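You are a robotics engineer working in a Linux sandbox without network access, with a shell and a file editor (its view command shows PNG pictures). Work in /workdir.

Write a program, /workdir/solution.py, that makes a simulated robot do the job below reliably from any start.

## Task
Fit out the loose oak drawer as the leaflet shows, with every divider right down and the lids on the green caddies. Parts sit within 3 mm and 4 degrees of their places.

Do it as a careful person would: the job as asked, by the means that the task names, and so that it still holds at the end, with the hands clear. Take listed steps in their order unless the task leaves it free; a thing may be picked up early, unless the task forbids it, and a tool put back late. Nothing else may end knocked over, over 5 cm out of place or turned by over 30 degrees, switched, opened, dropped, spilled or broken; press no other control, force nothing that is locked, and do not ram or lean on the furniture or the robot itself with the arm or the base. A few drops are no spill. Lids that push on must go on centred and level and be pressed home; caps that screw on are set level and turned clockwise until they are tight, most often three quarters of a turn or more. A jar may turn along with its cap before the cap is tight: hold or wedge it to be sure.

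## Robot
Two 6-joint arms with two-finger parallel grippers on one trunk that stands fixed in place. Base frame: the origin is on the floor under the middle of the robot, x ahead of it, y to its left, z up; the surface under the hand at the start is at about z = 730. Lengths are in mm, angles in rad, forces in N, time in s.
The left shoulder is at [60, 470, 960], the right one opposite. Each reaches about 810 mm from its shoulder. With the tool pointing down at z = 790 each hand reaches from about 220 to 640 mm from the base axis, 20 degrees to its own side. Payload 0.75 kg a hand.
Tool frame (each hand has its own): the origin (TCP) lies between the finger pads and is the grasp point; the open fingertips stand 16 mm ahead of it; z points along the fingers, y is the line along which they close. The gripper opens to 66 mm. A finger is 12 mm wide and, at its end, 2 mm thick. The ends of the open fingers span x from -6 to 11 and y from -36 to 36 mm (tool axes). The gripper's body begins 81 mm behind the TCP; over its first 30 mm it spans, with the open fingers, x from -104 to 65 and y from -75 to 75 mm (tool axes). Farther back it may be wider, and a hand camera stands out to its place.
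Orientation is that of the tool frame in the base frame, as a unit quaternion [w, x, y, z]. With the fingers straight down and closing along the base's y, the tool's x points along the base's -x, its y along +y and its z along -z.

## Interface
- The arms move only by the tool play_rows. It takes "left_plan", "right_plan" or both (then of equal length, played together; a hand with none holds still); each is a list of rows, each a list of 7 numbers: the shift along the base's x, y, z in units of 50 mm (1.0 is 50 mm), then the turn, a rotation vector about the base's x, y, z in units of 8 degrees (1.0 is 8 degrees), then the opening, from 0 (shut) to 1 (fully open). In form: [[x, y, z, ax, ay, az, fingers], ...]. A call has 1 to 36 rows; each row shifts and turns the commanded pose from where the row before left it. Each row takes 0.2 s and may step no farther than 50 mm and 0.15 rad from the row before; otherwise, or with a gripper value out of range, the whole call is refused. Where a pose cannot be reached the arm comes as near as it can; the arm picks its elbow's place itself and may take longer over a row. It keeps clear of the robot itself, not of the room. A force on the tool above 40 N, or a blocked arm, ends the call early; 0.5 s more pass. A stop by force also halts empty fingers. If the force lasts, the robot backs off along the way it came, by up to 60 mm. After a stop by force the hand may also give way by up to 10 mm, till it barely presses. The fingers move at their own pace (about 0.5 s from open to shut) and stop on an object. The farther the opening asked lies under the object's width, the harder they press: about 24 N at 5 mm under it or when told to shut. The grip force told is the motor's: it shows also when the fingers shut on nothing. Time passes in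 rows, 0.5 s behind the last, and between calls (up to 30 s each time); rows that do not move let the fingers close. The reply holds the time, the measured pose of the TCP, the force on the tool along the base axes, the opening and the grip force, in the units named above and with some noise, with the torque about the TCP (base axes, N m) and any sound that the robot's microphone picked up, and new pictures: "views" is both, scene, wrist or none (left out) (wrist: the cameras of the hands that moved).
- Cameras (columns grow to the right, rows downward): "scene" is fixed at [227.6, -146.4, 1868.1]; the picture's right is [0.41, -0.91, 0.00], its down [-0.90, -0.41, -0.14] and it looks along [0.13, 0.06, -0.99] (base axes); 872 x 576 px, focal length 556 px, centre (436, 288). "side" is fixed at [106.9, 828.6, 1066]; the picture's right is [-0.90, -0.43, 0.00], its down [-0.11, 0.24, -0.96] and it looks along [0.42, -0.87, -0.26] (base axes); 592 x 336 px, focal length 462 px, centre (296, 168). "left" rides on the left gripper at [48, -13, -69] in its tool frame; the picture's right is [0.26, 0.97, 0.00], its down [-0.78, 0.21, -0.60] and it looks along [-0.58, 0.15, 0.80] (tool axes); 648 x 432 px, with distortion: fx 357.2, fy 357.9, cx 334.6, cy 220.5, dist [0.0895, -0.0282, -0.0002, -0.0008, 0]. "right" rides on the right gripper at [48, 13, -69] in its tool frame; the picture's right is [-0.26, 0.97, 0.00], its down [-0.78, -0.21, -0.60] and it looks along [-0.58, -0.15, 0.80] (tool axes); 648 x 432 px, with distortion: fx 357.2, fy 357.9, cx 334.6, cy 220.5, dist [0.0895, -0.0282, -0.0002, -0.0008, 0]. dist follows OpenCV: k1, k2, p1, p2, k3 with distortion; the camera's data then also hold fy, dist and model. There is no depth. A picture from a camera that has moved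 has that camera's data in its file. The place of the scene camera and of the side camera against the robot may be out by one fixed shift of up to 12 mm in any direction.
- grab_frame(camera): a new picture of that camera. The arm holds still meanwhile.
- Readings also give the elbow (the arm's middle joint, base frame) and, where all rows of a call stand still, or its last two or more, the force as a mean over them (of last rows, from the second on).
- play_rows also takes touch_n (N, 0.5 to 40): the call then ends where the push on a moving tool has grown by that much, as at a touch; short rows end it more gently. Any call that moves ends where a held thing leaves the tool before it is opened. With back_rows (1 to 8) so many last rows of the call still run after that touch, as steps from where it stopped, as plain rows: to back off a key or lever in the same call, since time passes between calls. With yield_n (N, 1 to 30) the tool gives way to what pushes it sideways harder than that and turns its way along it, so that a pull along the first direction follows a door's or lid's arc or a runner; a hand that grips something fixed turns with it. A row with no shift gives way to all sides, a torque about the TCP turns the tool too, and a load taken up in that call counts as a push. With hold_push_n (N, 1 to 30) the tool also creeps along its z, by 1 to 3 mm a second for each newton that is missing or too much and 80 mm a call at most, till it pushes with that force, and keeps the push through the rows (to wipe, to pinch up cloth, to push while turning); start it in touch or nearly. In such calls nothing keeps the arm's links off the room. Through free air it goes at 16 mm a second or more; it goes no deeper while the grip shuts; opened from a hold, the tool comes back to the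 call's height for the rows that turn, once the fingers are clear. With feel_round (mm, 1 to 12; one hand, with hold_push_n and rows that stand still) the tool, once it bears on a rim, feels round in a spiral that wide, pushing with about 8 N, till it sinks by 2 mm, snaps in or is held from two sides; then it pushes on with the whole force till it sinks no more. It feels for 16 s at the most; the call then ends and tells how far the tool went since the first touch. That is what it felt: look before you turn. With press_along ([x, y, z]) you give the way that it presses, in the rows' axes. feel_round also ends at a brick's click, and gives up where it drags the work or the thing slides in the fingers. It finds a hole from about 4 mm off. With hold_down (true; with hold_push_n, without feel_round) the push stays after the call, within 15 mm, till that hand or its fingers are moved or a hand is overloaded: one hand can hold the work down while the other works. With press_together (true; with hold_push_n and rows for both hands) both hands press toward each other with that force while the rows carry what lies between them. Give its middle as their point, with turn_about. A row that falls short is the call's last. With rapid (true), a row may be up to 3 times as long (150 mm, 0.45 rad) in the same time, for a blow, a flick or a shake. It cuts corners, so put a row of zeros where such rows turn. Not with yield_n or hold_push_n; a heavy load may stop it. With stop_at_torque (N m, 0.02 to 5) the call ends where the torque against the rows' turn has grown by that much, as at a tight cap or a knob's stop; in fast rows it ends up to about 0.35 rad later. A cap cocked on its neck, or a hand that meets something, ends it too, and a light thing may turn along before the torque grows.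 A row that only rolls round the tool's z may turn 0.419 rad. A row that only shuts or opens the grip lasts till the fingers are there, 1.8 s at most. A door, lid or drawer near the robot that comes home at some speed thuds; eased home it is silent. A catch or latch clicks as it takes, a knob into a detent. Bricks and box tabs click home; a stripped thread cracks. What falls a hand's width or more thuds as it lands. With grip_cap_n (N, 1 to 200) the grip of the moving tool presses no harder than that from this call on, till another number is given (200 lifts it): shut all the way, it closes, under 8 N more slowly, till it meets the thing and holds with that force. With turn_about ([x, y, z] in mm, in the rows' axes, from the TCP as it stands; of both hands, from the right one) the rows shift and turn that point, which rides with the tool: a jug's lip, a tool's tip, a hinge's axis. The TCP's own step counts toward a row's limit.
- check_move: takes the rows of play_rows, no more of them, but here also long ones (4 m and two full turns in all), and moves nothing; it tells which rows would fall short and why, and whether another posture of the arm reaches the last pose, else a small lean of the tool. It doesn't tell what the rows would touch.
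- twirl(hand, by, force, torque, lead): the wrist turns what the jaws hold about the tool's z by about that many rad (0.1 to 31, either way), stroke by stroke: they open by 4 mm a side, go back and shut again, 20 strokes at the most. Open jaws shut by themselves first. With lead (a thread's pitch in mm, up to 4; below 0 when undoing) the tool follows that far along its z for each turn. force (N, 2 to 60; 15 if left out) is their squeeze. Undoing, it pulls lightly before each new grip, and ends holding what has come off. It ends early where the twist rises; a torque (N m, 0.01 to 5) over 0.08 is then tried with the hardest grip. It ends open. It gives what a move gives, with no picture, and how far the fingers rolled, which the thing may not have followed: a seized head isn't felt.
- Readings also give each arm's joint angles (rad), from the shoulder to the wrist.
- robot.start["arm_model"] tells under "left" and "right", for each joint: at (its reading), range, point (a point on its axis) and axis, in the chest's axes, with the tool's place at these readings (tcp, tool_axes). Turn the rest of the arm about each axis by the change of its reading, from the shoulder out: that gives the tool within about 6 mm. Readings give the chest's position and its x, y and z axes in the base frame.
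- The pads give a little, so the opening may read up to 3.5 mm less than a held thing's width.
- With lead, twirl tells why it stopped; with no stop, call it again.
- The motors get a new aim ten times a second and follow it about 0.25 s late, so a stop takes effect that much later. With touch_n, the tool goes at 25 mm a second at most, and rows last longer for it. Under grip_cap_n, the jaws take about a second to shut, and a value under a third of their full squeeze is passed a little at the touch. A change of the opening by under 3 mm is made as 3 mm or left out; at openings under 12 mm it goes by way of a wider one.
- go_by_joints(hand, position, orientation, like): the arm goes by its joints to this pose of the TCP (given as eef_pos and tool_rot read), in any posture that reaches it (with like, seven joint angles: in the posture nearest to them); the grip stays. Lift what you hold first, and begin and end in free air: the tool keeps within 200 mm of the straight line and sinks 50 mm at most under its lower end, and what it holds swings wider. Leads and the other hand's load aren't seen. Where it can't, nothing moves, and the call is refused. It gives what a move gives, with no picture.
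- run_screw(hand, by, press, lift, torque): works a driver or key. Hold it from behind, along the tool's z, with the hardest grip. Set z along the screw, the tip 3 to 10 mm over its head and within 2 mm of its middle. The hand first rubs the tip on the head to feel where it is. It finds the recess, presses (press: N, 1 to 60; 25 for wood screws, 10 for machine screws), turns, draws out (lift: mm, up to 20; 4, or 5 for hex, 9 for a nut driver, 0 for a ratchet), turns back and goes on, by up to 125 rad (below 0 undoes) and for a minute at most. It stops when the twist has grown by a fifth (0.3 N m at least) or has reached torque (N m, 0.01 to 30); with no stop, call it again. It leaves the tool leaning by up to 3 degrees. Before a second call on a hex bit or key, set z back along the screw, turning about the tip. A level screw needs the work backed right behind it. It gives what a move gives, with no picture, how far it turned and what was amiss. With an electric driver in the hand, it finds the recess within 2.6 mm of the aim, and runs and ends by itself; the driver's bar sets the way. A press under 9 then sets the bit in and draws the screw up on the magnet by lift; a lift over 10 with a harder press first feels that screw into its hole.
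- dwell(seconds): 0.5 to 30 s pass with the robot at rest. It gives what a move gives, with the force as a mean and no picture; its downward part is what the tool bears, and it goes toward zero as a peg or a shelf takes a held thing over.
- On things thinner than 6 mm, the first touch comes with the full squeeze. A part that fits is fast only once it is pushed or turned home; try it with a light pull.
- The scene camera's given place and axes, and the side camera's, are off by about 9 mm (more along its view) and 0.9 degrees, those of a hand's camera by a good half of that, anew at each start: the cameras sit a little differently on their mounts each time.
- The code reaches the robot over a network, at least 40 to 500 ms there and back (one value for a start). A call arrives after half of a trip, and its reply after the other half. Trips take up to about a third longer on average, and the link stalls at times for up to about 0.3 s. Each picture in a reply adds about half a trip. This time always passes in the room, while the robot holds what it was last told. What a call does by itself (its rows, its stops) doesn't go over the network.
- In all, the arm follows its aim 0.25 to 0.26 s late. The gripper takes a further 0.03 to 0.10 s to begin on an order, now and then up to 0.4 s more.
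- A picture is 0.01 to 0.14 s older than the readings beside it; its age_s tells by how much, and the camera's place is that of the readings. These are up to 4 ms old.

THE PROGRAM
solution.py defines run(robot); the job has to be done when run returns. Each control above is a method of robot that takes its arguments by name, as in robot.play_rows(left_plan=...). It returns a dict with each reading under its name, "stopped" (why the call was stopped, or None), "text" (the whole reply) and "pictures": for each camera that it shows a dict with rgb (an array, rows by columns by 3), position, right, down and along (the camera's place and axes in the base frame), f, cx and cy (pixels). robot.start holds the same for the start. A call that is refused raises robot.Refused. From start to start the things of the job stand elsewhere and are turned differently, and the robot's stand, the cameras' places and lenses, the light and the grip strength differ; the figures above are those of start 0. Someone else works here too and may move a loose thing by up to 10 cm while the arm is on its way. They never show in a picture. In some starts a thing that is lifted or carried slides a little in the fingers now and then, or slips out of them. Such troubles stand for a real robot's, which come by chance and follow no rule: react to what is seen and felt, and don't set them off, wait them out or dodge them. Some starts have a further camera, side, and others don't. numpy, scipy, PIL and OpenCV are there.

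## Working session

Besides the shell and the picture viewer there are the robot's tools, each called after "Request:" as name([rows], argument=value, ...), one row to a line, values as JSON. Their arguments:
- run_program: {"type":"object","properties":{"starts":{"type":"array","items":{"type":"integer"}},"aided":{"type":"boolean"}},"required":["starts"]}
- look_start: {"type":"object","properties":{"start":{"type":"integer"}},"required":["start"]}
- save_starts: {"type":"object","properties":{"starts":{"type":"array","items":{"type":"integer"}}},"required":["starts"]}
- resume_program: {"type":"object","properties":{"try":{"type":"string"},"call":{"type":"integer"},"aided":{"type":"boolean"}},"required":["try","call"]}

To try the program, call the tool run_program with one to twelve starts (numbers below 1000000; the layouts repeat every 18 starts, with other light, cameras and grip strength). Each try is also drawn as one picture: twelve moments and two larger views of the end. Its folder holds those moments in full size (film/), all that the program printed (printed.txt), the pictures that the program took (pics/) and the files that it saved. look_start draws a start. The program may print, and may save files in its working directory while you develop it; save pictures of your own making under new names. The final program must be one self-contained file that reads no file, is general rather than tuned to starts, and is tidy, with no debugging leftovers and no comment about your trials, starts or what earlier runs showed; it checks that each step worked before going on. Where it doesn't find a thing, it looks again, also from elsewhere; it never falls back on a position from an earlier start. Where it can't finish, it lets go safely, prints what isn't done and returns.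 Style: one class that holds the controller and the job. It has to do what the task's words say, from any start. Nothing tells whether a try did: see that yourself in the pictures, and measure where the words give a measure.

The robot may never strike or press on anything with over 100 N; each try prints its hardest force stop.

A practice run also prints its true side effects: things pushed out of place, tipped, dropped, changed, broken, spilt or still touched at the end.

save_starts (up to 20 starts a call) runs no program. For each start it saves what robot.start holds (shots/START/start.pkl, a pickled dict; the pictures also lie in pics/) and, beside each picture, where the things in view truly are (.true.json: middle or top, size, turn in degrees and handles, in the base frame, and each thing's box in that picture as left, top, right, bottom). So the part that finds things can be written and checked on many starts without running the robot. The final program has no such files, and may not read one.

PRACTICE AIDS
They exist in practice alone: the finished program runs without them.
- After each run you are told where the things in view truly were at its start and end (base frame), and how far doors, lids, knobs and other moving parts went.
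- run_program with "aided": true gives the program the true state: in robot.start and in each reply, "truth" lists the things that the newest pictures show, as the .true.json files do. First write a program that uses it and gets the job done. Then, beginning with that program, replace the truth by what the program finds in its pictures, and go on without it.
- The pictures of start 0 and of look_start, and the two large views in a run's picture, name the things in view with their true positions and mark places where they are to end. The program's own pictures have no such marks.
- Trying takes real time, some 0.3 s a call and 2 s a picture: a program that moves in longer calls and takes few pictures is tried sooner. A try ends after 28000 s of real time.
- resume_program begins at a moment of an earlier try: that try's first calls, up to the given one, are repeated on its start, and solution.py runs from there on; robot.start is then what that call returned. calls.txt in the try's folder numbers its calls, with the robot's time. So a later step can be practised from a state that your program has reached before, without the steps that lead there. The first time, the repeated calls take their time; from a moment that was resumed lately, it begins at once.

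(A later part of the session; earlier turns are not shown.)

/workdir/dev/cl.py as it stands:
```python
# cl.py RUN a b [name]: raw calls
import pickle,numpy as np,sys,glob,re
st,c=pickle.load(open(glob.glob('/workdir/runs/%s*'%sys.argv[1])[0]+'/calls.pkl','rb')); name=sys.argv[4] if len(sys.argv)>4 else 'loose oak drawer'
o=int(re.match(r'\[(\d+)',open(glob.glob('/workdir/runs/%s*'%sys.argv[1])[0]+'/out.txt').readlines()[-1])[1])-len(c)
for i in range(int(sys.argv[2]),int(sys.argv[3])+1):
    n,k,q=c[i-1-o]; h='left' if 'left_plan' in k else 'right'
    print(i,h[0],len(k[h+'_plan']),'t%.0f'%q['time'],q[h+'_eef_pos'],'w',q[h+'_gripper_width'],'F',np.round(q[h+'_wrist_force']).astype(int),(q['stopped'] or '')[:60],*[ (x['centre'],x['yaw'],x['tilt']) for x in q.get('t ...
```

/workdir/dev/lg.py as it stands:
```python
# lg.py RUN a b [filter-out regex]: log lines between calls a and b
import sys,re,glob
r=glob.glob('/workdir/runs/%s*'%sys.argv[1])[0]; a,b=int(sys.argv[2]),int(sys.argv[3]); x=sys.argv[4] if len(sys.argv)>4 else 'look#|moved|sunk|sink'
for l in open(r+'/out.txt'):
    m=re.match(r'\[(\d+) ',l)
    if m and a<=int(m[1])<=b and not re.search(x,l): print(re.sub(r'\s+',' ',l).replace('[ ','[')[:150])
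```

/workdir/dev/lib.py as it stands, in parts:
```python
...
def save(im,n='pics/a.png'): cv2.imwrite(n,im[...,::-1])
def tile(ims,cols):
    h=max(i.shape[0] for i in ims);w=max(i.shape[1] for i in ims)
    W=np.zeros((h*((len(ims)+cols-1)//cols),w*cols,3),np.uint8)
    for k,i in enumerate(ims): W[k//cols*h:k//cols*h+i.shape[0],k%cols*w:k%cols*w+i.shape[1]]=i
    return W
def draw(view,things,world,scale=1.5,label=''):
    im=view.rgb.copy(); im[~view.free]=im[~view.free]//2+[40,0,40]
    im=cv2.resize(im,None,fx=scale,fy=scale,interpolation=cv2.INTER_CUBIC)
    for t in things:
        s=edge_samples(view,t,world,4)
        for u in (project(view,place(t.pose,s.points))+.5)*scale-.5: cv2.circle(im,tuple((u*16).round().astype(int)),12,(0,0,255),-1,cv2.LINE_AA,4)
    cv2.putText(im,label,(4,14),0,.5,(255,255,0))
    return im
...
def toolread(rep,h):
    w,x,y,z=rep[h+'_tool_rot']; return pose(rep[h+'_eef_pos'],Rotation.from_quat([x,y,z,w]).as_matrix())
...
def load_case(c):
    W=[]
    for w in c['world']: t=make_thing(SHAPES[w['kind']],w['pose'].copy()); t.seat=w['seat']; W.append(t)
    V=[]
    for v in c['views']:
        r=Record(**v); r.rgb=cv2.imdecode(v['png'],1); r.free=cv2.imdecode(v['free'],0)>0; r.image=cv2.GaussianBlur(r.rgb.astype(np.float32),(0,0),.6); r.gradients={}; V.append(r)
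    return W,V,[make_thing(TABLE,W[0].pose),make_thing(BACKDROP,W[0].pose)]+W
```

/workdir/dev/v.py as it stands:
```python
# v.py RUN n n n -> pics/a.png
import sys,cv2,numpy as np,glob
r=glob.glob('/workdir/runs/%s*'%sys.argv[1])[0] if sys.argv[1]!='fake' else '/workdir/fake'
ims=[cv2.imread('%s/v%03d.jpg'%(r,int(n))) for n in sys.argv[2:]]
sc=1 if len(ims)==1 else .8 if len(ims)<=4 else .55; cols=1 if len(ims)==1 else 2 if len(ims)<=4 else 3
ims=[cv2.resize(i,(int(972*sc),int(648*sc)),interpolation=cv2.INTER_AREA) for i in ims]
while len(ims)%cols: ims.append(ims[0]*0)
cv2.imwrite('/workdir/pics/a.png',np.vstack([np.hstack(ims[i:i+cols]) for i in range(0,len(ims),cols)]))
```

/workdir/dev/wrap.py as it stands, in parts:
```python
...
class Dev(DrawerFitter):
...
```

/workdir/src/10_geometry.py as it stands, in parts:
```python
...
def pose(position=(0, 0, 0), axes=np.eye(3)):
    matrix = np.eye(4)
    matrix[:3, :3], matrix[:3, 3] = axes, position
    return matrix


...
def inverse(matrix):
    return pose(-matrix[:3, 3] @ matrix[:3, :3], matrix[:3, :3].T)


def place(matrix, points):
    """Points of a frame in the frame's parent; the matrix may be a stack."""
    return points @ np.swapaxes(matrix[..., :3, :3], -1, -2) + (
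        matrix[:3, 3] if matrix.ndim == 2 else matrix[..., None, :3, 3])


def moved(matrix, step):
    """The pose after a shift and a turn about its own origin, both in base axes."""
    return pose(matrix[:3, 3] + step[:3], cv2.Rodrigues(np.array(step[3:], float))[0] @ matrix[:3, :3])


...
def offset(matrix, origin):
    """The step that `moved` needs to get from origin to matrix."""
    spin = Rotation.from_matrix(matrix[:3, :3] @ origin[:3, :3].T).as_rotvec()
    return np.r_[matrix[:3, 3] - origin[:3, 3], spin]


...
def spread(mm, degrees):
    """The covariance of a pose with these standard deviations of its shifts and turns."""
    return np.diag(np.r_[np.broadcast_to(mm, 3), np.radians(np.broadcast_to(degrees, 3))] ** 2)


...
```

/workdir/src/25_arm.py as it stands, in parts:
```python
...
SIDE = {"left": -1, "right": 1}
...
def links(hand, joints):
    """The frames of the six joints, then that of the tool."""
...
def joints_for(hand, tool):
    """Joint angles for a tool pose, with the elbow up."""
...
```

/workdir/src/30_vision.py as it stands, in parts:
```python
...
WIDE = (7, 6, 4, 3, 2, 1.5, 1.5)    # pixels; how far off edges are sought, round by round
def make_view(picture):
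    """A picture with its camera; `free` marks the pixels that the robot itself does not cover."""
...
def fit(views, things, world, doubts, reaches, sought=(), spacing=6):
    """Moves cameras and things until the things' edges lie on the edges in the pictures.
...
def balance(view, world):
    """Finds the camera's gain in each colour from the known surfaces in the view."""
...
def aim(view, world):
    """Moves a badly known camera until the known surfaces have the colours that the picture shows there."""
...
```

```bash
cd /workdir; python3 dev/lg.py 023_start19 164 186 'sunk|sink' | cut -c1-170; python3 dev/lg.py 023_start19 272 276 'sunk|sink' | cut -c1-170;  python3 dev/lg.py 023_start19 462 490 'sunk|sink' | cut -c1-170; python3 dev/v.py 023_start18 65 68 71 67
```

```text
[164 t479] look#72 left agree 0.92/191 cam [-0.4 -0.6 0.4 0.1 -0.1 -0.1] drawer 0.79/270 [0. -0.4 0. ] 
[164 t479] look#73 right agree 0.76/268 cam [0.2 -0.2 0.2 0. -0. 0. ] drawer 0.79/270 [0. -0.4 0. ] 
[164 t479] lane divider 0.92/163 moved [0.2 0.9 -0.3 -0. 0.1 -0.2] sd [0.5 0.5 0.2 0.1 0.5 0.1] 
[164 t479] DONE lane divider est [0.2 1.3 -0.3 -0. 0.1 -0.2] TRUE [-0.4 1.6 0. ] yaw 0.0 tilt 0.0 
[164 t479] PLAN long divider [0. -74.] cost 4.2 slide 0 (('left', 57),) [510.6 431.6 758.8] lean 12 cpu 0.9 
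[166 t487] look#74 left agree 0.79/335 cam [0.6 -0. -0.8 -0.1 0.1 -0. ] drawer 0.00/0 [0. 0. 0.] 
[166 t487] long divider 0.59/121 moved [0.1 -0.5 -0. -0.2 0. -0.2] sd [1.3 0.2 0.3 0.3 0.2 0.1] 
[173 t495] pinch miss [0.4 0.4 0.8 -0. -0. 0.1] 7.4 
[174 t497] PUT long divider left 
[178 t518] look#75 left agree 0.81/106 cam [-0.3 -0.2 -0. -0.1 -0. -0. ] drawer 0.56/305 [0.5 -0.7 -0.1] 
[178 t518] look#76 right agree 0.51/357 cam [-0.6 1.6 -1.2 0.1 -0.1 0.2] drawer 0.56/305 [0.5 -0.7 -0.1] 
[178 t518] long divider 0.62/158 moved [2.8 -4.2 7.5 -1.4 -1.6 -2.6] sd [0.6 0.9 0.5 0.7 0.3 0.4] 
[178 t518] est [1.6 4.7 76.7 -0. -3. -1.2] TRUE [-1.6 8.5 70. ] yaw 1.0 tilt 2.0 grip [-5. -4. -7.6 2. -1.5 2.1] 
[181 t523] look#77 left agree 0.45/106 cam [-0.1 -0.3 0.3 0.1 0. 0. ] drawer 0.60/331 [0.6 2.1 -0.2] 
[181 t523] look#78 right agree 0.51/428 cam [-0.1 -0.7 -2.1 0.1 0.3 0.1] drawer 0.60/331 [0.6 2.1 -0.2] 
[181 t523] long divider 0.33/201 moved [0. -0.1 0.1 -0. 0. -0. ] sd [0.6 0.6 0.4 0.3 0.2 0.3] 
[181 t523] est [-1.1 -0.9 54.1 -0.1 -0.2 0.1] TRUE [-4.6 4.6 47. ] yaw 2.0 tilt 2.0 grip [-5. -4. -7.6 2. -1.5 2.1] 
[186 t533] look#79 left agree 0.45/102 cam [-0. -0. 0.4 0.1 0. 0. ] drawer 0.57/331 [-0.1 0.9 0. ] 
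[186 t533] look#80 right agree 0.51/451 cam [-0.3 0.3 -2. 0. 0.3 0.1] drawer 0.57/331 [-0.1 0.9 0. ] 
[186 t533] long divider 0.39/218 moved [0. -0.1 -0. 0. 0. -0. ] sd [0.5 0.6 0.4 0.3 0.2 0.3] 
[186 t533] est [-0.6 -4.9 48.5 -1.1 -0.3 -0.4] TRUE [-3.7 1.5 40. ] yaw 2.0 tilt 2.0 grip [-5. -4. -7.6 2. -1.5 2.1] 
[273 t731] look#126 left agree 0.97/225 cam [0.1 0.1 0.2 -0. 0. 0. ] drawer 1.00/45 [-0.7 -0.1 0. ] 
[273 t731] RECOGNISE 2 cpu 6 long 574,242,755 t1 0.94/112 m9.3 {} 
[273 t731] PLAN long divider [0. -74.] cost 3.8 slide 0 (('left', 146),) [573.5 241.6 755.5] lean 12 cpu 0.8 
[275 t741] look#127 left agree 0.75/326 cam [-0.4 0. -0. -0.1 -0.1 0.1] drawer 1.00/5 [-0.2 -0.7 -0.1] 
[275 t741] long divider 0.49/108 moved [0. 0. 0. 0. 0. 0.] sd [0.3 0.4 0.3 0.3 0.3 0.1] 
[275 t741] TROUBLE the long divider is not where it was @ fill_all fill fill take approach 
[464 t1208] look#198 left agree 0.93/244 cam [-0.1 -0.1 -0.3 0. -0. -0. ] drawer 0.93/154 [-0.4 -0.2 0. ] 
[464 t1208] look#199 right agree 0.89/192 cam [0.3 -0.3 -0.6 -0.2 0.1 -0. ] drawer 0.93/154 [-0.4 -0.2 0. ] 
[464 t1208] green caddy 0.89/185 moved [0.3 0.9 0.2 1.5 0.2 -0.1] sd [0.5 0.4 0.3 0.2 0.3 0.2] 
[464 t1208] DONE green caddy est [0.7 1. 0.2 1.5 0.1 -0.1] TRUE [1. 0.5 0. ] yaw -1.0 tilt 0.0 
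[464 t1208] PLAN green caddy [-97.5 -106.5] cost 1.0 slide 0 (('right', 144),) [395. -406.5 767.9] lean 0 cpu 0.7 
[466 t1214] look#200 right agree 0.87/141 cam [-0.6 -0.6 -0.8 -0.1 0.1 0. ] drawer 0.00/0 [0. 0. 0.] 
[466 t1214] green caddy 0.86/127 moved [0.1 -0.4 0.1 0.1 -0. -0.2] sd [0.4 0.3 0.3 0.3 0.3 0.3] 
[474 t1224] pinch miss [-1. -0.1 -2.6 -0.3 -0.1 0.1] 0.0 
[474 t1224] TROUBLE the right hand has missed the green caddy @ fill_all fill fill take note_hold note_hold 
[480 t1240] RECOGNISE 1 cpu 4 green? 415,-359,768 t0 0.96/23 {} 
[482 t1252] look#202 right agree 0.74/133 cam [0. -0.2 -0.6 -0.1 0.1 0. ] drawer 0.72/124 [-0. 0.4 -0. ] 
[482 t1252] RECOGNISE 2 cpu 5 green? 416,-359,778 t127 0.43/75 {} 
[484 t1266] look#203 right agree 1.00/37 cam [0.3 -0.2 0.1 -0.1 0. 0.1] drawer 0.00/0 [0. 0. 0.] 
[484 t1266] RECOGNISE 3 cpu 7 green 415,-359,768 t0 0.92/212 {} 
[484 t1266] PLAN green caddy [-97.5 -106.5] cost 1.0 slide 0 (('right', 145),) [414.7 -359. 767.9] lean 0 cpu 0.6 
[486 t1282] look#204 right agree 0.79/189 cam [0.2 0.2 -0. 0. 0. 0. ] drawer 0.68/51 [-0. -0.2 0. ] 
[486 t1282] green caddy 0.82/124 moved [-0.1 -0.2 0. -0. -0.1 -0.1] sd [0.3 0.7 0.3 0.3 0.3 0.3] 
```

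View /workdir/pics/a.png

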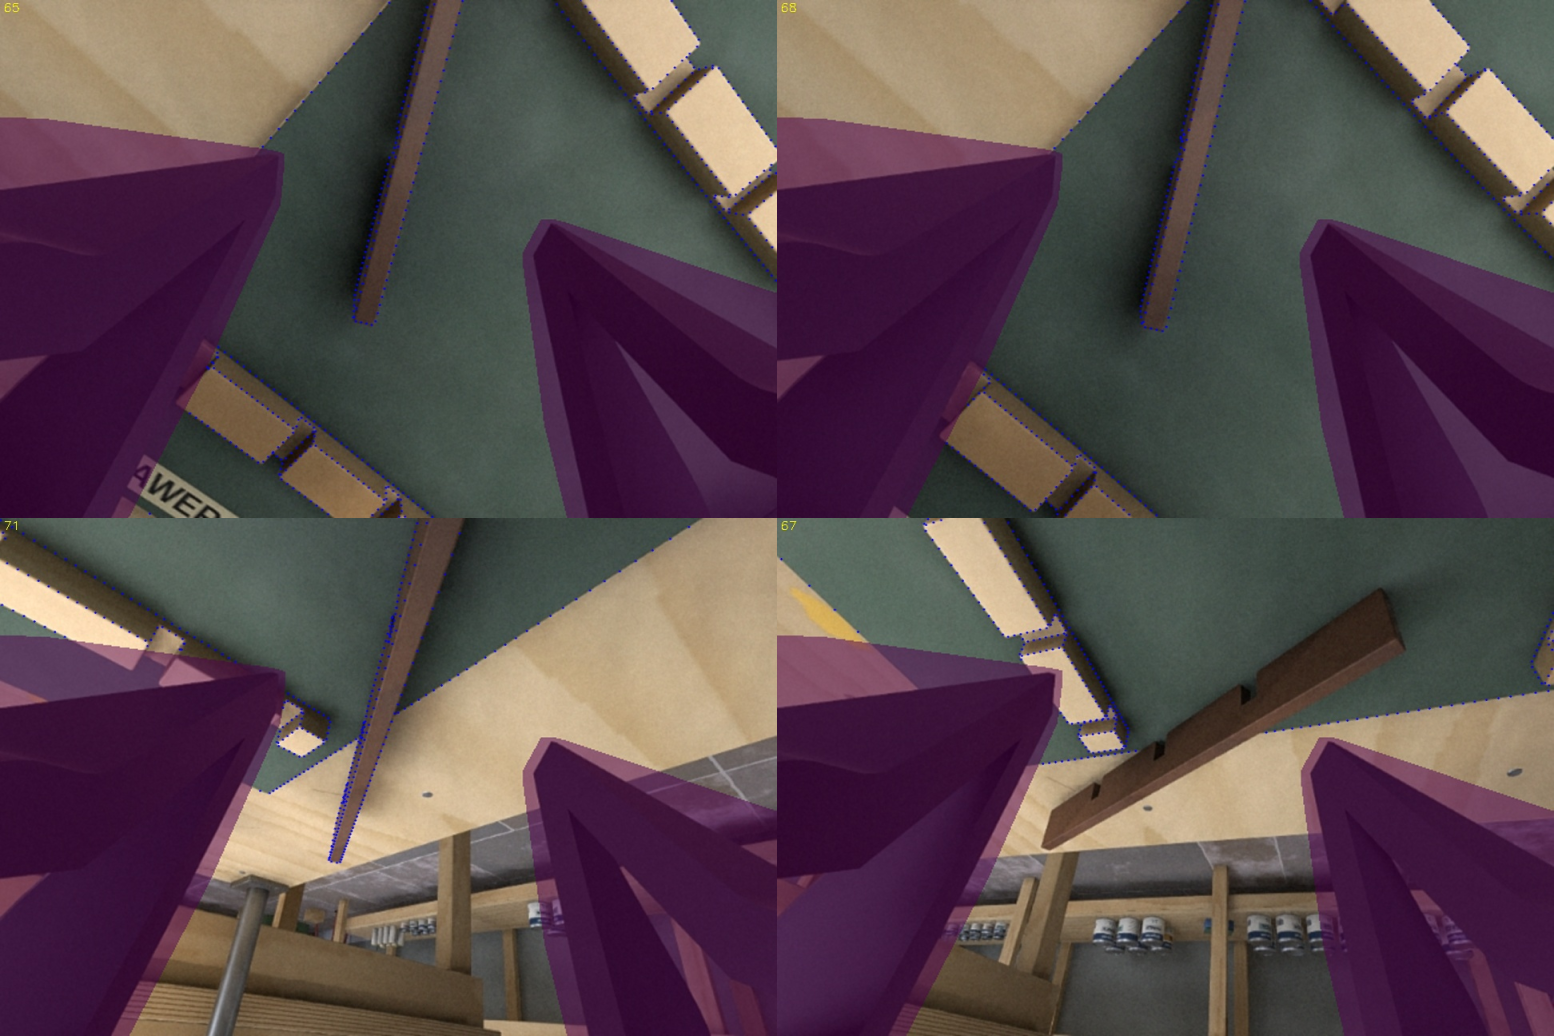

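```bash
cd /workdir; python3 dev/v.py 023_start19 74 75 76 78
```

```text
(no output)
```

View /workdir/pics/a.png

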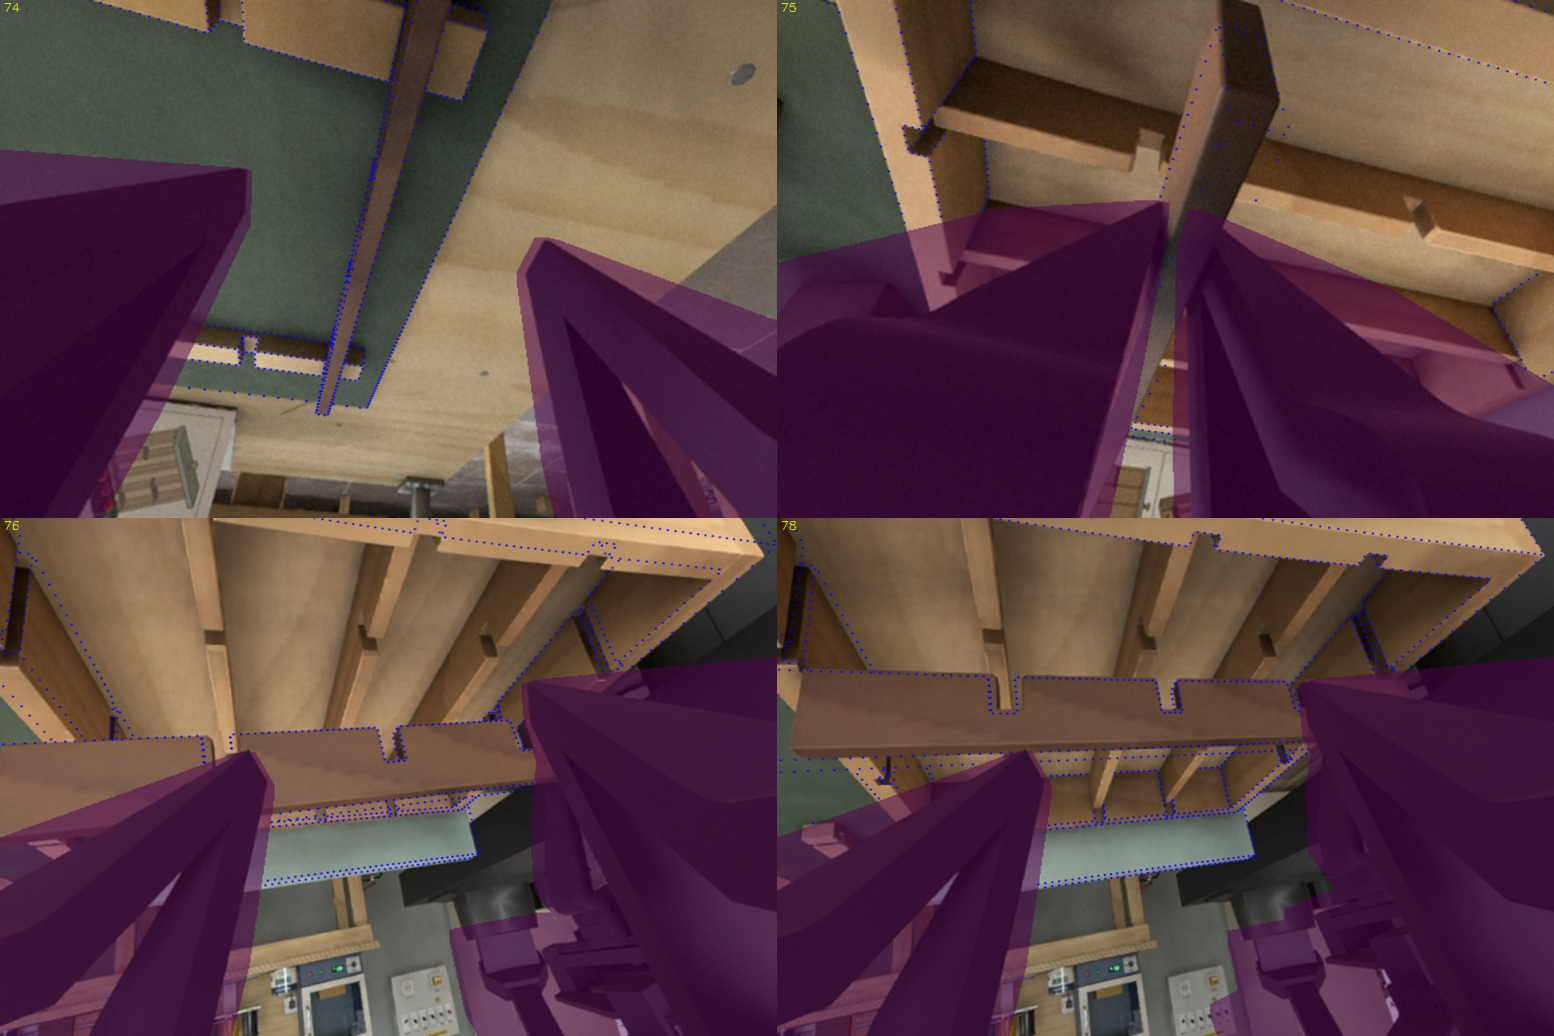

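```bash
cd /workdir; cat dev/replay.py dev/rp.py; python3 dev/cl.py 023_start19 174 182 | cut -c1-200; python3 - <<'E'
import re,glob,numpy as np
for f in sorted(glob.glob('runs/023_*/out.txt')):
    A=[]
    for l in open(f):
        m=re.match(r'\[(\d+) t\d+\]\s+look#(\d+) (\w+) agree (\S+)/(\d+) cam \[(.*?)\]',l)
        if m and int(m[2])>15: A.append([int(m[1]),int(m[2]),float(m[4]),int(m[5]),*map(float,m[6].split())])
    A=np.array(A); print(f,len(A),'rms',np.sqrt((A[:,4:]**2).mean(0)).round(2),'low',[(int(a[1]),a[2]) for a in A if a[2]<0.62 and a[3]>40][:40])
E
```

```text
# replay.py RUN : re-runs the run's program on its recorded replies, and dumps each look as a test case (cases/RUN.pkl)
import os; os.environ["OMP_NUM_THREADS"]=os.environ["OPENBLAS_NUM_THREADS"]="1"
import sys,os,pickle,copy
R='/workdir/runs/'+sys.argv[1]
exec(compile(open(R+'/solution.py').read(),'solution.py','exec'))
start,calls=pickle.load(open(R+'/calls.pkl','rb'))
class Rep:
    class Refused(Exception): pass
    def __init__(s): s.start=start; s.k=0
    def __getattr__(s,name):
        def f(**kw):
            n,k,r=calls[s.k]; s.k+=1; assert n==name and set(k)==set(kw),(s.k,n,name)
            r=dict(r)
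            if r.get('pictures'): r['pictures']={c:{**p,'rgb':cv2.imdecode(p['rgb'],1)} for c,p in r['pictures'].items()}
            return r
        return f
cases=[]; _hv=Dev.hand_views; _lk=Dev.look
def pack(t): return dict(kind=t.kind,pose=t.pose.copy(),seat=getattr(t,'seat',None))
def hv(s,arms):
    vs=_hv(s,arms); W=[s.board,s.drawer]+s.parts
    cases.append(dict(call=s.robot.n,truth=s.reply.get('truth'),world=[pack(t) for t in W],doubts=[([i for i,w in enumerate(W) if w is t][0],d) for t,d in s._d],
        held={h:(s.tool(a),[i for i,w in enumerate(W) if w is a.held][0]) for h,a in s.arms.items() if a.held},
        views=[dict({k:x for k,x in vars(v).items() if k not in('arm','rgb','image','free','gradients')},hand=v.arm.hand,png=cv2.imencode('.png',v.rgb)[1],free=cv2.imencode('.png',v.free.astype(np.uint8))[1]) for v in vs]))
    return vs
def lk(s,arms,doubts=(),**kw): s._d=list(doubts); return _lk(s,arms,doubts,**kw)
Dev.hand_views=hv; Dev.look=lk
if len(sys.argv)>2: exec(open(sys.argv[2]).read())
os.makedirs('/workdir/cases',exist_ok=True); os.makedirs('/tmp/rp'+sys.argv[1],exist_ok=True); os.chdir('/tmp/rp'+sys.argv[1]); run(Rep())
pickle.dump(cases,open('/workdir/cases/%s.pkl'%sys.argv[1],'wb')); print(len(cases))
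# picture-only replay: the current code looks at the recorded pictures of a run, without moving
exec(open('dev/sv.py').read())
exec(open('dev/wrap.py').read().split('def run(robot)')[0])
class Stub:
    def __init__(s,run):
        s.start,calls=pickle.load(open(glob.glob(f'runs/*_start{run}/calls.pkl')[-1] if str(run).isdigit() else f'runs/{run}/calls.pkl','rb')); s.n=0
        s.q=[r for _,_,r in calls if r.get('pictures')]; s.last=[]; prev=s.start
        for _,_,r in calls:
            if r.get('pictures'): s.last.append(prev)
            if 'left_eef_pos' in r: prev=r
    def nxt(s,**kw):
        r=dict(s.q[s.n]); s.n+=1; r['pictures']={c:{**p,'rgb':cv2.imdecode(p['rgb'],1)} for c,p in r['pictures'].items()}; return r
    play_rows=grab_frame=nxt
class Still(Dev):
    def park(s,arm): s.sense(s.robot.last[s.robot.n]) if s.robot.n<len(s.robot.q) else None
    def viewpoints(s,*a,**k): return []
    def go_to_first(s,arm,o): return s.robot.n<len(s.robot.q) and arm.hand in s.robot.q[s.robot.n]['pictures']
def still(run):
    d=Still(Stub(run)); d.out=sys.stdout; os.makedirs(f'/tmp/still{run}',exist_ok=True); return d
174 l 7 t497 [432.8, 426.7, 814.8] w 7.4 F [-1  0 -7]  [ 7  1 57]
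175 r 31 t504 [234.4, -599.7, 1043.1] w 65.9 F [ 5 -3  1]  [  40 -554  126]
176 l 30 t510 [313.0, -68.1, 850.7] w 7.4 F [ 1 -5  3]  [-130 -496   23]
177 r 29 t518 [432.7, -138.0, 877.6] w 65.9 F [-8 -6  2]  [ 203  463 -163]
178 l 1 t518 [312.3, -67.5, 847.4] w 7.4 F [0 2 2]  ([399.0, 30.0, 789.0], -179.0, 0) [0 0 0]
179 l 3 t521 [309.7, -71.7, 829.3] w 7.4 F [-8 20 -1]  [  0  -5 -17]
180 l 2 t522 [310.3, -72.2, 828.6] w 7.4 F [-7 18  0]  [0 0 0]
181 l 1 t523 [310.3, -72.3, 828.7] w 7.4 F [-6 16  0]  ([399.0, 30.0, 789.0], -179.0, 0) [0 0 0]
182 l 2 t525 [310.5, -70.5, 823.0] w 7.4 F [-6 15  1]  [ 0  3 -9]
runs/023_start18/out.txt 187 rms [0.29 0.24 0.35 0.04 0.05 0.05] low [(34, np.float64(0.55)), (47, np.float64(0.55)), (89, np.float64(0.61)), (91, np.float64(0.57))]
runs/023_start19/out.txt 251 rms [0.4  0.42 0.84 0.08 0.1  0.06] low [(76, np.float64(0.51)), (77, np.float64(0.45)), (78, np.float64(0.51)), (79, np.float64(0.45)), (80, np.float64(0.51)), (81, np.float64(0.43)), (82, np.float64(0.57)), (83, np.float64(0.44)), (84, np.float64(0.49)), (85, np.float64(0.44)), (86, np.float64(0.52)), (87, np.float64(0.48)), (88, np.float64(0.49)), (89, np.float64(0.4)), (90, np.float64(0.58)), (91, np.float64(0.48)), (92, np.float64(0.49)), (93, np.float64(0.39)), (94, np.float64(0.56)), (95, np.float64(0.48)), (96, np.float64(0.51)), (97, np.float64(0.45)), (98, np.float64(0.59)), (99, np.float64(0.44)), (100, np.float64(0.52)), (101, np.float64(0.45)), (102, np.float64(0.59)), (103, np.float64(0.43)), (104, np.float64(0.52)), (105, np.float64(0.45)), (107, np.float64(0.5)), (108, np.float64(0.51)), (109, np.float64(0.39)), (110, np.float64(0.57)), (111, np.float64(0.45)), (112, np.float64(0.52)), (113, np.float64(0.43)), (114, np.float64(0.57)), (115, np.float64(0.46)), (116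, np.float64(0.51))]
runs/023_start20/out.txt 179 rms [0.3  0.25 0.57 0.08 0.08 0.05] low [(101, np.float64(0.57)), (103, np.float64(0.45))]
runs/023_start21/out.txt 193 rms [0.34 0.28 0.44 0.07 0.08 0.05] low []
```

```bash
cd /workdir; ls runs/023_start19 | grep -v '^v' | head -30; cat > /tmp/stop.py <<'E'
_lk2=Dev.look
E
(timeout 1200 python3 dev/replay.py 023_start19 > /tmp/r19.txt 2>&1 &) ; timeout 560 python3 dev/replay.py 023_start18; cat /tmp/r19.txt; ls -la cases
```

```text
calls.pkl
calls.txt
cp_s10_550.pkl
cp_s11_583.pkl
cp_s12_607.pkl
cp_s1_31.pkl
cp_s2_84.pkl
cp_s2_99.pkl
cp_s3_130.pkl
cp_s4_164.pkl
cp_s4_273.pkl
cp_s4_279.pkl
cp_s5_327.pkl
cp_s6_377.pkl
cp_s6_392.pkl
cp_s7_432.pkl
cp_s8_464.pkl
cp_s8_484.pkl
cp_s9_516.pkl
film
film.png
out.txt
pics
printed.txt
solution.py
Trouble: the long divider is not where it was.
Trouble: the long divider is not where it was.
The drawer is fitted out.
116
total 371396
drwxr-xr-x  2 agent agent     4096 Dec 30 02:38 .
drwxr-xr-x 10 agent agent     4096 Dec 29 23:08 ..
-rw-r--r--  1 agent agent 32238795 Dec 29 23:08 015_start0.pkl
-rw-r--r--  1 agent agent 42454340 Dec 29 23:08 015_start17.pkl
-rw-r--r--  1 agent agent 50076346 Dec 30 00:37 019_start0.pkl
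-rw-r--r--  1 agent agent 53603778 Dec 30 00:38 019_start12.pkl
-rw-r--r--  1 agent agent 18884143 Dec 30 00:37 019_start5.pkl
-rw-r--r--  1 agent agent 32763180 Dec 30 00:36 021_start0.pkl
-rw-r--r--  1 agent agent 30867406 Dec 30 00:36 021_start6.pkl
-rw-r--r--  1 agent agent 31374085 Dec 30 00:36 021_start7.pkl
-rw-r--r--  1 agent agent 88020190 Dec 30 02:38 023_start18.pkl
```

```bash
cd /workdir; cat /tmp/r19.txt; ls -la cases | tail -4; pgrep -af replay; cat dev/sv.py dev/t25.py | cut -c1-260
```

```text
Trouble: the long divider does not go in.
Trouble: the long divider is not where it was.
Trouble: the right hand has missed the green caddy.
The drawer is fitted out.
152
-rw-r--r--  1 agent agent  30867406 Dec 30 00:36 021_start6.pkl
-rw-r--r--  1 agent agent  31374085 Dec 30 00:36 021_start7.pkl
-rw-r--r--  1 agent agent  88020190 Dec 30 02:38 023_start18.pkl
-rw-r--r--  1 agent agent 104947339 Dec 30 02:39 023_start19.pkl
exec(open('dev/lib.py').read())
import time,re
def unpack(v):
    r=Record(**v); r.rgb=cv2.imdecode(v['png'],1); r.free=cv2.imdecode(v['free'],0)>0; r.image=cv2.GaussianBlur(r.rgb.astype(np.float32),(0,0),.6); r.gradients={}; return r
def load_survey(run):
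    S=pickle.load(open(glob.glob(f'runs/*_start{run}/survey.pkl')[-1] if str(run).isdigit() else f'runs/{run}/survey.pkl','rb'))
    b=make_thing(SHAPES['board'],S['board']); d=make_thing(SHAPES['drawer'],S['drawer']); T=from_truth(S['truth'])
    M=b.pose@inverse([t for t in T if t.kind=='board'][0].pose)
    for t in T:
        t.pose=M@t.pose
        if t.tilt>80: t.pose=t.pose@turn(X,90)
    return [unpack(v) for v in S['views']],[make_thing(TABLE,b.pose),make_thing(BACKDROP,b.pose),b,d],T
def judge(found,T,tol=6,kinds=False):
    out=[]
    for f in found:
        same=[t for t in T if t.shape.bounds.tolist()==f.shape.bounds.tolist() and t.shape.materials[0]==f.shape.materials[0]]
        t=min(same,key=lambda t:np.linalg.norm(t.pose[:3,3]-f.pose[:3,3])); e=np.linalg.norm(t.pose[:3,3]-f.pose[:3,3])
        tl=np.degrees(np.arccos(np.clip(f.pose[2,2],-1,1))); ya=(heading(f.pose)-heading(t.pose)); p=90 if 'div' not in f.kind else 360 if kinds and f.kind!='long divider' else 180; ya=(ya+p/2)%p-p/2
        tt=t.tilt
        if 'div' in f.kind and not kinds: tl=min(tl,180-tl); tt=min(tt,180-tt)
        ok=e<tol and abs(ya)<tol+1 and abs(tl-tt)<1.6*tol and (not kinds or t.kind==f.kind)
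        q='%.1f'%(f.support/f.shown)+('/%.2f/%d'%(f.agree,f.seen) if hasattr(f,'agree') else '')+('/m%.1f'%f.margin if getattr(f,'margin',np.inf)<np.inf else '')+('' if getattr(f,'sure',1) else '?')
        out.append(q if ok else '<%s e%.0f y%.0f t%.0f/%d q%s/%d>'%(f.kind[:7],e,ya,tl,t.tilt,q,f.shown))
    return ' '.join(out)
KINDS=['lane divider']*3+['long divider']+['green caddy']*2+['walnut caddy']*2+['lid']*2+['short divider']*2
exec(open('dev/lib.py').read())
import time,collections
if os.environ.get('SET'): exec(os.environ['SET'])
runs=sys.argv[1].split(','); show=[int(a) for a in sys.argv[2:]]; ims=[]; E=collections.defaultdict(list); RES=collections.defaultdict(list)
for run in runs:
 for c in pickle.load(open('cases/%s.pkl'%run,'rb')):
    if not c['doubts'] or (show and c['call'] not in show): continue
    i,d=c['doubts'][0]; H=[T for T,j in c['held'].values() if j==i]
    W,V,world=load_case(c); p=W[i]; dr=W[1]; old=p.pose
    if p is dr: continue
    d=carried(spread((1.3,.5,1.5),(0.6, 1.4, 1.5) if p.kind == "lid" else (.35,1.4,.35)),H[0]@pose(10*Z),p.pose[:3,3]) if H else spread(1,.6)
    for v in V: balance(v,world)
    fit(V,[W[0],dr,p],world,[(dr,resting(1.2,.35)),(p,d)]+[(v,v.doubt) for v in V],(6,4,3,2,1.5,1.5),[dr,p])
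    if p.agree>.6:
        for v in V:
            s=edge_samples(v,p,world,6)
            if not len(s.points): continue
            m=match_edges(v,p,s,2); mm=m.error/np.linalg.norm(m.lever,axis=1); a=unit(s.across)
            for q,al,ac,e,w in zip(s.points,s.along,a,mm,m.weight):
                if w>.7 and s.zoom.max()>1.1 and p.kind.endswith(('caddy','lid')):
                    out=np.sign(q)*(abs(al)<.5); key=(p.kind[-5:],'vert' if abs(al[2])>.5 else 'z%d'%round(q[2]),int(round(abs(q[:2]).max())))
                    rad=np.r_[out[:2],0]; RES[key].append((e,ac@rad,ac[2]))
    T=from_truth(c['truth']); td=[t for t in T if t.kind=='drawer']; tp=[t for t in T if t.kind==p.kind]
    if show: ims+=[draw(v,[dr,p],world,1.2,str(c['call'])) for v in V if v.seen]
    if not td or not tp: continue
    tp=min(tp,key=lambda t:np.linalg.norm(t.pose[:3,3]-p.pose[:3,3]))
    e=(inverse(dr.pose)@p.pose)[:3,3]-(inverse(td[0].pose)@tp.pose)[:3,3]; tl=np.degrees(np.arccos(abs(p.pose[2,2])))
    if np.linalg.norm(p.pose[:2,3]-dr.pose[:2,3])>200: continue
    bad=np.abs(e).max()>2.5 or abs(tl-tp.tilt)>2.5; E[p.kind].append(np.r_[abs(e),abs(tl-tp.tilt),p.agree,bad])
    if show: print('%d %s %.2f/%d'%(c['call'],p.kind[:4],p.agree,p.seen),e.round(1),'%.1f/%d'%(tl,tp.tilt),'BAD' if bad else '',end=' | ')
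    elif bad: print(run[-3:],c['call'],end=', ')
print()
for k,e in E.items(): print(k,len(e),np.median(e,0)[:5],np.mean(e,0))
for k,r in sorted(RES.items()):
    r=np.array(r)
    if len(r)>60: print(k,len(r),'out,up',np.linalg.solve(r[:,1:].T@r[:,1:]+np.eye(2)*3,r[:,1:].T@r[:,0]))
if show: save(tile(ims,2))
```

```bash
cd /workdir; cat dev/lib.py | cut -c1-240; cat > dev/t40.py <<'E'
exec(open('dev/lib.py').read())
def six(v): return np.r_[v[:3],np.degrees(v[3:])].round(1)
C={c['call']:c for c in pickle.load(open('cases/023_start19.pkl','rb'))}
ims=[]
for call in (178,181,186):
    W,V,world=load_case(C[call]); v=V[1]; dr=W[1]; balance(v,world); e=v.pose
    v.doubt=spread(4,1); aim(v,world); print(six(offset(v.pose,e)))
    fit([v],[W[0],dr],world,[(v,spread(5,1.5))],(12,9,7)+WIDE)
    print(call,v.agree,v.seen,six(offset(v.pose,e)),six(np.sqrt(np.diag(v.covariance))),e[:3,3].round(),e[:3,2].round(2))
    ims.append(draw(v,[dr,W[0]],world,1.2))
save(tile(ims[:2],2))
E
timeout 300 python3 dev/t40.py
```

```text
import os; os.environ["OMP_NUM_THREADS"]=os.environ["OPENBLAS_NUM_THREADS"]="1"
import glob,pickle,json,sys
for f in sorted(glob.glob('/workdir/src/*.py')): exec(compile(open(f).read(),f,'exec'))
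np.set_printoptions(linewidth=200,suppress=True,precision=2)
def pics(run,tag=None):
    out=[]
    for e in pickle.load(open(f'runs/{run}/log.pkl','rb')):
        if (tag is None or e['tag']==tag) and e['rep'].get('pictures'):
            for c,p in e['rep']['pictures'].items(): out.append((c,p,e))
    return out
def save(im,n='pics/a.png'): cv2.imwrite(n,im[...,::-1])
def tile(ims,cols):
    h=max(i.shape[0] for i in ims);w=max(i.shape[1] for i in ims)
    W=np.zeros((h*((len(ims)+cols-1)//cols),w*cols,3),np.uint8)
    for k,i in enumerate(ims): W[k//cols*h:k//cols*h+i.shape[0],k%cols*w:k%cols*w+i.shape[1]]=i
    return W
def draw(view,things,world,scale=1.5,label=''):
    im=view.rgb.copy(); im[~view.free]=im[~view.free]//2+[40,0,40]
    im=cv2.resize(im,None,fx=scale,fy=scale,interpolation=cv2.INTER_CUBIC)
    for t in things:
        s=edge_samples(view,t,world,4)
        for u in (project(view,place(t.pose,s.points))+.5)*scale-.5: cv2.circle(im,tuple((u*16).round().astype(int)),12,(0,0,255),-1,cv2.LINE_AA,4)
    cv2.putText(im,label,(4,14),0,.5,(255,255,0))
    return im
NAMES={'lane divider':'lane divider','one-slot divider':'one-slot divider','long walnut divider':'long divider','short walnut divider':'short divider','painted caddy':'green caddy','walnut caddy':'walnut caddy','caddy lid':'lid','loose oak 
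def from_truth(T):
    out=[]
    for x in T:
        if x['name'] not in NAMES: continue
        k=NAMES[x['name']]; P=pose(x['centre'])@turn(Z,x['yaw'])
        if k=='drawer': P=P@turn(Z,180)@pose([0,-23.5,-50])
        if k=='board': P=P@turn(Z,90)@pose([0,0,-2])
        if k=='lid': P=P@pose([0,0,-7.5])
        t=make_thing(SHAPES[k],P); t.tilt=x['tilt']; out.append(t)
    return out
def truth(s): return from_truth(json.load(open(f'shots/{s}/pics/000_scene.true.json'))['things'])
def toolread(rep,h):
    w,x,y,z=rep[h+'_tool_rot']; return pose(rep[h+'_eef_pos'],Rotation.from_quat([x,y,z,w]).as_matrix())
def plot(series,w=600,h=300,title=''):
    im=np.full((h,w,3),255,np.uint8); allx=np.concatenate([s[0] for s in series]); ally=np.concatenate([s[1] for s in series])
    x0,x1,y0,y1=allx.min(),allx.max()+1e-9,ally.min(),ally.max()+1e-9
    cols=[(200,0,0),(0,130,0),(0,0,220),(200,130,0),(150,0,150),(0,150,150),(0,0,0)]
    for k,(x,y) in enumerate(series):
        p=np.c_[40+(np.array(x)-x0)/(x1-x0)*(w-50),h-20-(np.array(y)-y0)/(y1-y0)*(h-40)].astype(np.int32)
        cv2.polylines(im,[p],False,cols[k%7],1,cv2.LINE_AA)
        for u in p: cv2.circle(im,tuple(u),2,cols[k%7],-1)
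    if y0<0<y1: y=int(h-20+y0/(y1-y0)*(h-40)); cv2.line(im,(40,y),(w,y),(180,180,180))
    for t,u in (('%.1f'%y1,(0,25)),('%.1f'%y0,(0,h-20)),('%.1f'%x0,(40,h-4)),('%.1f'%x1,(w-50,h-4)),(title,(100,14))): cv2.putText(im,t,u,0,.42,(0,0,0))
    return im
def six(v): return np.r_[v[:3],np.degrees(v[3:])].round(1)
def load_case(c):
    W=[]
    for w in c['world']: t=make_thing(SHAPES[w['kind']],w['pose'].copy()); t.seat=w['seat']; W.append(t)
    V=[]
    for v in c['views']:
        r=Record(**v); r.rgb=cv2.imdecode(v['png'],1); r.free=cv2.imdecode(v['free'],0)>0; r.image=cv2.GaussianBlur(r.rgb.astype(np.float32),(0,0),.6); r.gradients={}; V.append(r)
    return W,V,[make_thing(TABLE,W[0].pose),make_thing(BACKDROP,W[0].pose)]+W
[ 2.4 -3.7 -6.   0.2  2.1 -0.7]
178 0.7374002932608569 233.0 [-0.4 -0.9 -4.1  0.1  0.4  0.4] [0.5 0.2 0.2 0.1 0.1 0.1] [ 456. -215.  913.] [-0.34  0.87 -0.36]
[ 0.6 -2.6  4.9 -0.5 -0.5  0.2]
181 0.728591261602432 253.0 [-0.1 -1.7 -4.3  0.3  0.5  0.4] [0.4 0.2 0.3 0.1 0.1 0.1] [ 456. -215.  913.] [-0.34  0.87 -0.36]
[-3.8  1.5 -2.6  0.8 -1.4  0.7]
186 0.6737380808853553 260.0 [-0.6  0.1 -4.1  0.2  0.5  0.1] [0.4 0.2 0.3 0.1 0.1 0.1] [ 457. -214.  912.] [-0.34  0.87 -0.36]
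```

```bash
cd /workdir; (timeout 900 python3 dev/replay.py 023_start20 >/dev/null 2>&1; timeout 900 python3 dev/replay.py 023_start21 > /dev/null 2>&1) &
cd /workdir; cat > dev/t41.py <<'E'
# camera poses by wide fits, with joint readings -> cases/cam_RUN.pkl
exec(open('dev/lib.py').read())
for run in sys.argv[1:]:
    st,calls=pickle.load(open(f'runs/{run}/calls.pkl','rb')); out=[]
    J={h:np.array([joints_for(h,toolread(r,h)) if h+'_eef_pos' in r else np.full(6,np.nan) for _,_,r in calls]) for h in SIDE}
    mounts={h:inverse(toolread(st,h))@make_view(st['pictures'][h]).pose for h in SIDE}
    C=pickle.load(open(f'cases/{run}.pkl','rb')); last={}
    for c in C[3:]:
        W,V,world=load_case(c)
        for v in V:
            q=J[v.hand][c['call']-1]
            if v.hand in last and np.abs(q-last[v.hand]).max()<0.03: continue
            last[v.hand]=q; balance(v,world); e=v.pose
            fit([v],W[:2],world,[(v,spread(3,.8))],(10,8)+WIDE)
            if v.agree>.66 and v.seen>120:
                H=J[v.hand][:c['call']]; H=H[~np.isnan(H[:,0])]; dirs=np.zeros(6)
                for j in range(6):
                    k=np.flatnonzero(np.abs(H[:,j]-q[j])>0.01)
                    if len(k): dirs[j]=np.sign(q[j]-H[k[-1],j])
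                out.append(dict(call=c['call'],hand=v.hand,q=q,pose=v.pose,cov=v.covariance,mount=mounts[v.hand],dirs=dirs,held=v.hand in c['held'],res=six(offset(v.pose,e))))
    pickle.dump(out,open(f'cases/cam_{run}.pkl','wb')); print(run,len(out),np.std([o['res'] for o in out],0))
E
timeout 560 python3 dev/t41.py 023_start18 023_start19; wait; timeout 200 python3 dev/t41.py 023_start20 023_start21
```

```text
023_start18 39 [1.03 1.32 0.89 0.28 0.11 0.09]
023_start19 51 [1.07 1.04 1.45 0.24 0.18 0.23]
023_start20 39 [1.53 1.27 0.86 0.2  0.2  0.16]
023_start21 50 [0.97 1.04 0.78 0.24 0.15 0.38]
```

```bash
cd /workdir; cat > dev/t42.py <<'E'
exec(open('dev/lib.py').read())
D={(r,h):[o for o in pickle.load(open(f'cases/cam_023_start{r}.pkl','rb')) if o['hand']==h] for r in (18,19,20,21) for h in SIDE}
def tq(h,q,pts):
    F=links(h,q); s=np.array([SIDE[h],1,1,SIDE[h],1,SIDE[h]]); ax=[2,1,1,2,1,2]
    return np.array([[s[j]*np.cross(p-F[j][:3,3],-Z)@F[j][:3,ax[j]]/100 for j in range(6)] for p in pts(F)])
def feats(h,o,names):
    q=o['q']; cols=[]
    T=tq(h,q,lambda F:[place(F[6],-130*Z),place(F[6],-130*Z-50*X),F[4][:3,3],F[2][:3,3]])
    for n in names:
        j=int(n[-1])-1; e=np.eye(6)[j]
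        f={'g':T[0,j]*(1 if j>2 else .3),'x':2*(T[1,j]-T[0,j]),'e':T[3,j]*.3,'q':q[j],'d':o['dirs'][j],'s':np.sin(q[j]),'c':np.cos(q[j]),'h':np.tanh(5*T[0,j]),'S':np.sin(2*q[j]),'C':np.cos(2*q[j])}[n[0]]
        cols.append(e*f*0.01)
    return np.array(cols).reshape(-1,6)
sizes=np.r_[0.025, 0.025, 0.03, 0.05, 0.05, 0.04, 20, 20, 8, 7, 7, 7, np.radians([1, 1, 1])]
def cam(h,o,e): return pose(e[6:9])@links(h,o['q']+e[:6])[-1]@moved(o['mount'],e[9:15])
LIN={}
for (r,h),O in D.items():
    e=np.zeros(15)
    for it in range(4):
        L=[]
        for o in O:
            c=cam(h,o,e); Jm=np.array([offset(cam(h,o,e+1e-5*d),c) for d in np.eye(15)]).T/1e-5
            W=np.linalg.inv(np.linalg.cholesky(2*o['cov']+spread(.3,.06))); L.append((W,Jm,offset(o['pose'],c)+Jm@e))
        A=np.concatenate([W@Jm for W,Jm,_ in L]); b=np.concatenate([W@y for W,_,y in L]); e=np.linalg.solve(A.T@A+np.diag(sizes**-2.),A.T@b)
    LIN[r,h]=L
def solve(key,names):
    h=key[1]; O=D[key]; L=LIN[key]
    A=np.array([W@np.c_[Jm,Jm[:,:6]@feats(h,o,names).T] for o,(W,Jm,_) in zip(O,L)]); b=np.array([W@y for W,_,y in L]); w=np.ones(len(O))
    P=np.diag(np.r_[sizes,np.ones(len(names))*1.5]**-2.)
    for _ in range(5):
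        N=np.einsum('k,kia,kib->ab',w,A,A)+P; e=np.linalg.solve(N,np.einsum('k,kia,ki->a',w,A,b)); c=((A@e-b)**2).sum(1); w=1/(1+c/16)
    return (16*np.log1p(c/16)).sum()+e@P@e,e[15:],c
def total(names): return [solve(k,names) for k in D]
cur=[]
print([len(O) for O in D.values()], np.array([r[0] for r in total(cur)]).round())
for step in range(7):
    cand=[(sum(r[0] for r in total(cur+[n])),n) for n in [a+str(j) for a in 'gxeqdschSC' for j in range(1,7)] if n not in cur]; cand.sort()
    cur.append(cand[0][1]); print([(n,round(c)) for c,n in cand[:5]])
for k,r in zip(D,total(cur)): print(k,round(r[0]),r[1])
E
timeout 500 python3 dev/t42.py
```

```text
[21, 18, 27, 24, 16, 23, 19, 31] [ 72.  76. 156. 296.  66. 161.  54. 298.]
[('q6', 1148), ('s6', 1152), ('h4', 1158), ('S4', 1160), ('s4', 1160)]
[('g2', 1125), ('h4', 1126), ('s4', 1127), ('q4', 1127), ('g4', 1128)]
[('s4', 1104), ('q4', 1105), ('c6', 1105), ('C2', 1105), ('h4', 1105)]
[('C2', 1084), ('c2', 1086), ('g5', 1087), ('c6', 1088), ('h5', 1088)]
[('s3', 1061), ('C3', 1061), ('S2', 1065), ('g5', 1068), ('c6', 1068)]
[('g5', 1044), ('c6', 1044), ('h5', 1045), ('S3', 1048), ('S2', 1048)]
[('c6', 1027), ('S2', 1029), ('S3', 1031), ('h4', 1032), ('C6', 1033)]
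(18, 'left') 67 [-0.   -0.29  0.   -0.11 -0.06 -0.13 -0.16]
(18, 'right') 61 [-0.02 -0.62 -0.35 -0.25  0.37  0.29 -0.09]
(19, 'left') 134 [-0.22 -0.45 -0.01 -0.23  0.21  0.31  0.36]
(19, 'right') 254 [ 0.22 -0.85 -0.12 -0.27  1.81  0.95 -0.07]
(20, 'left') 53 [-0.06 -0.18 -0.28 -0.35  0.44  0.35 -0.02]
(20, 'right') 134 [-0.13  0.98 -0.34  0.54 -0.62  0.76  0.22]
(21, 'left') 47 [ 0.04  0.15  0.29  0.07  0.09 -0.34 -0.08]
(21, 'right') 276 [-0.1   0.94  0.15  0.39 -0.48  0.15  0.08]
```

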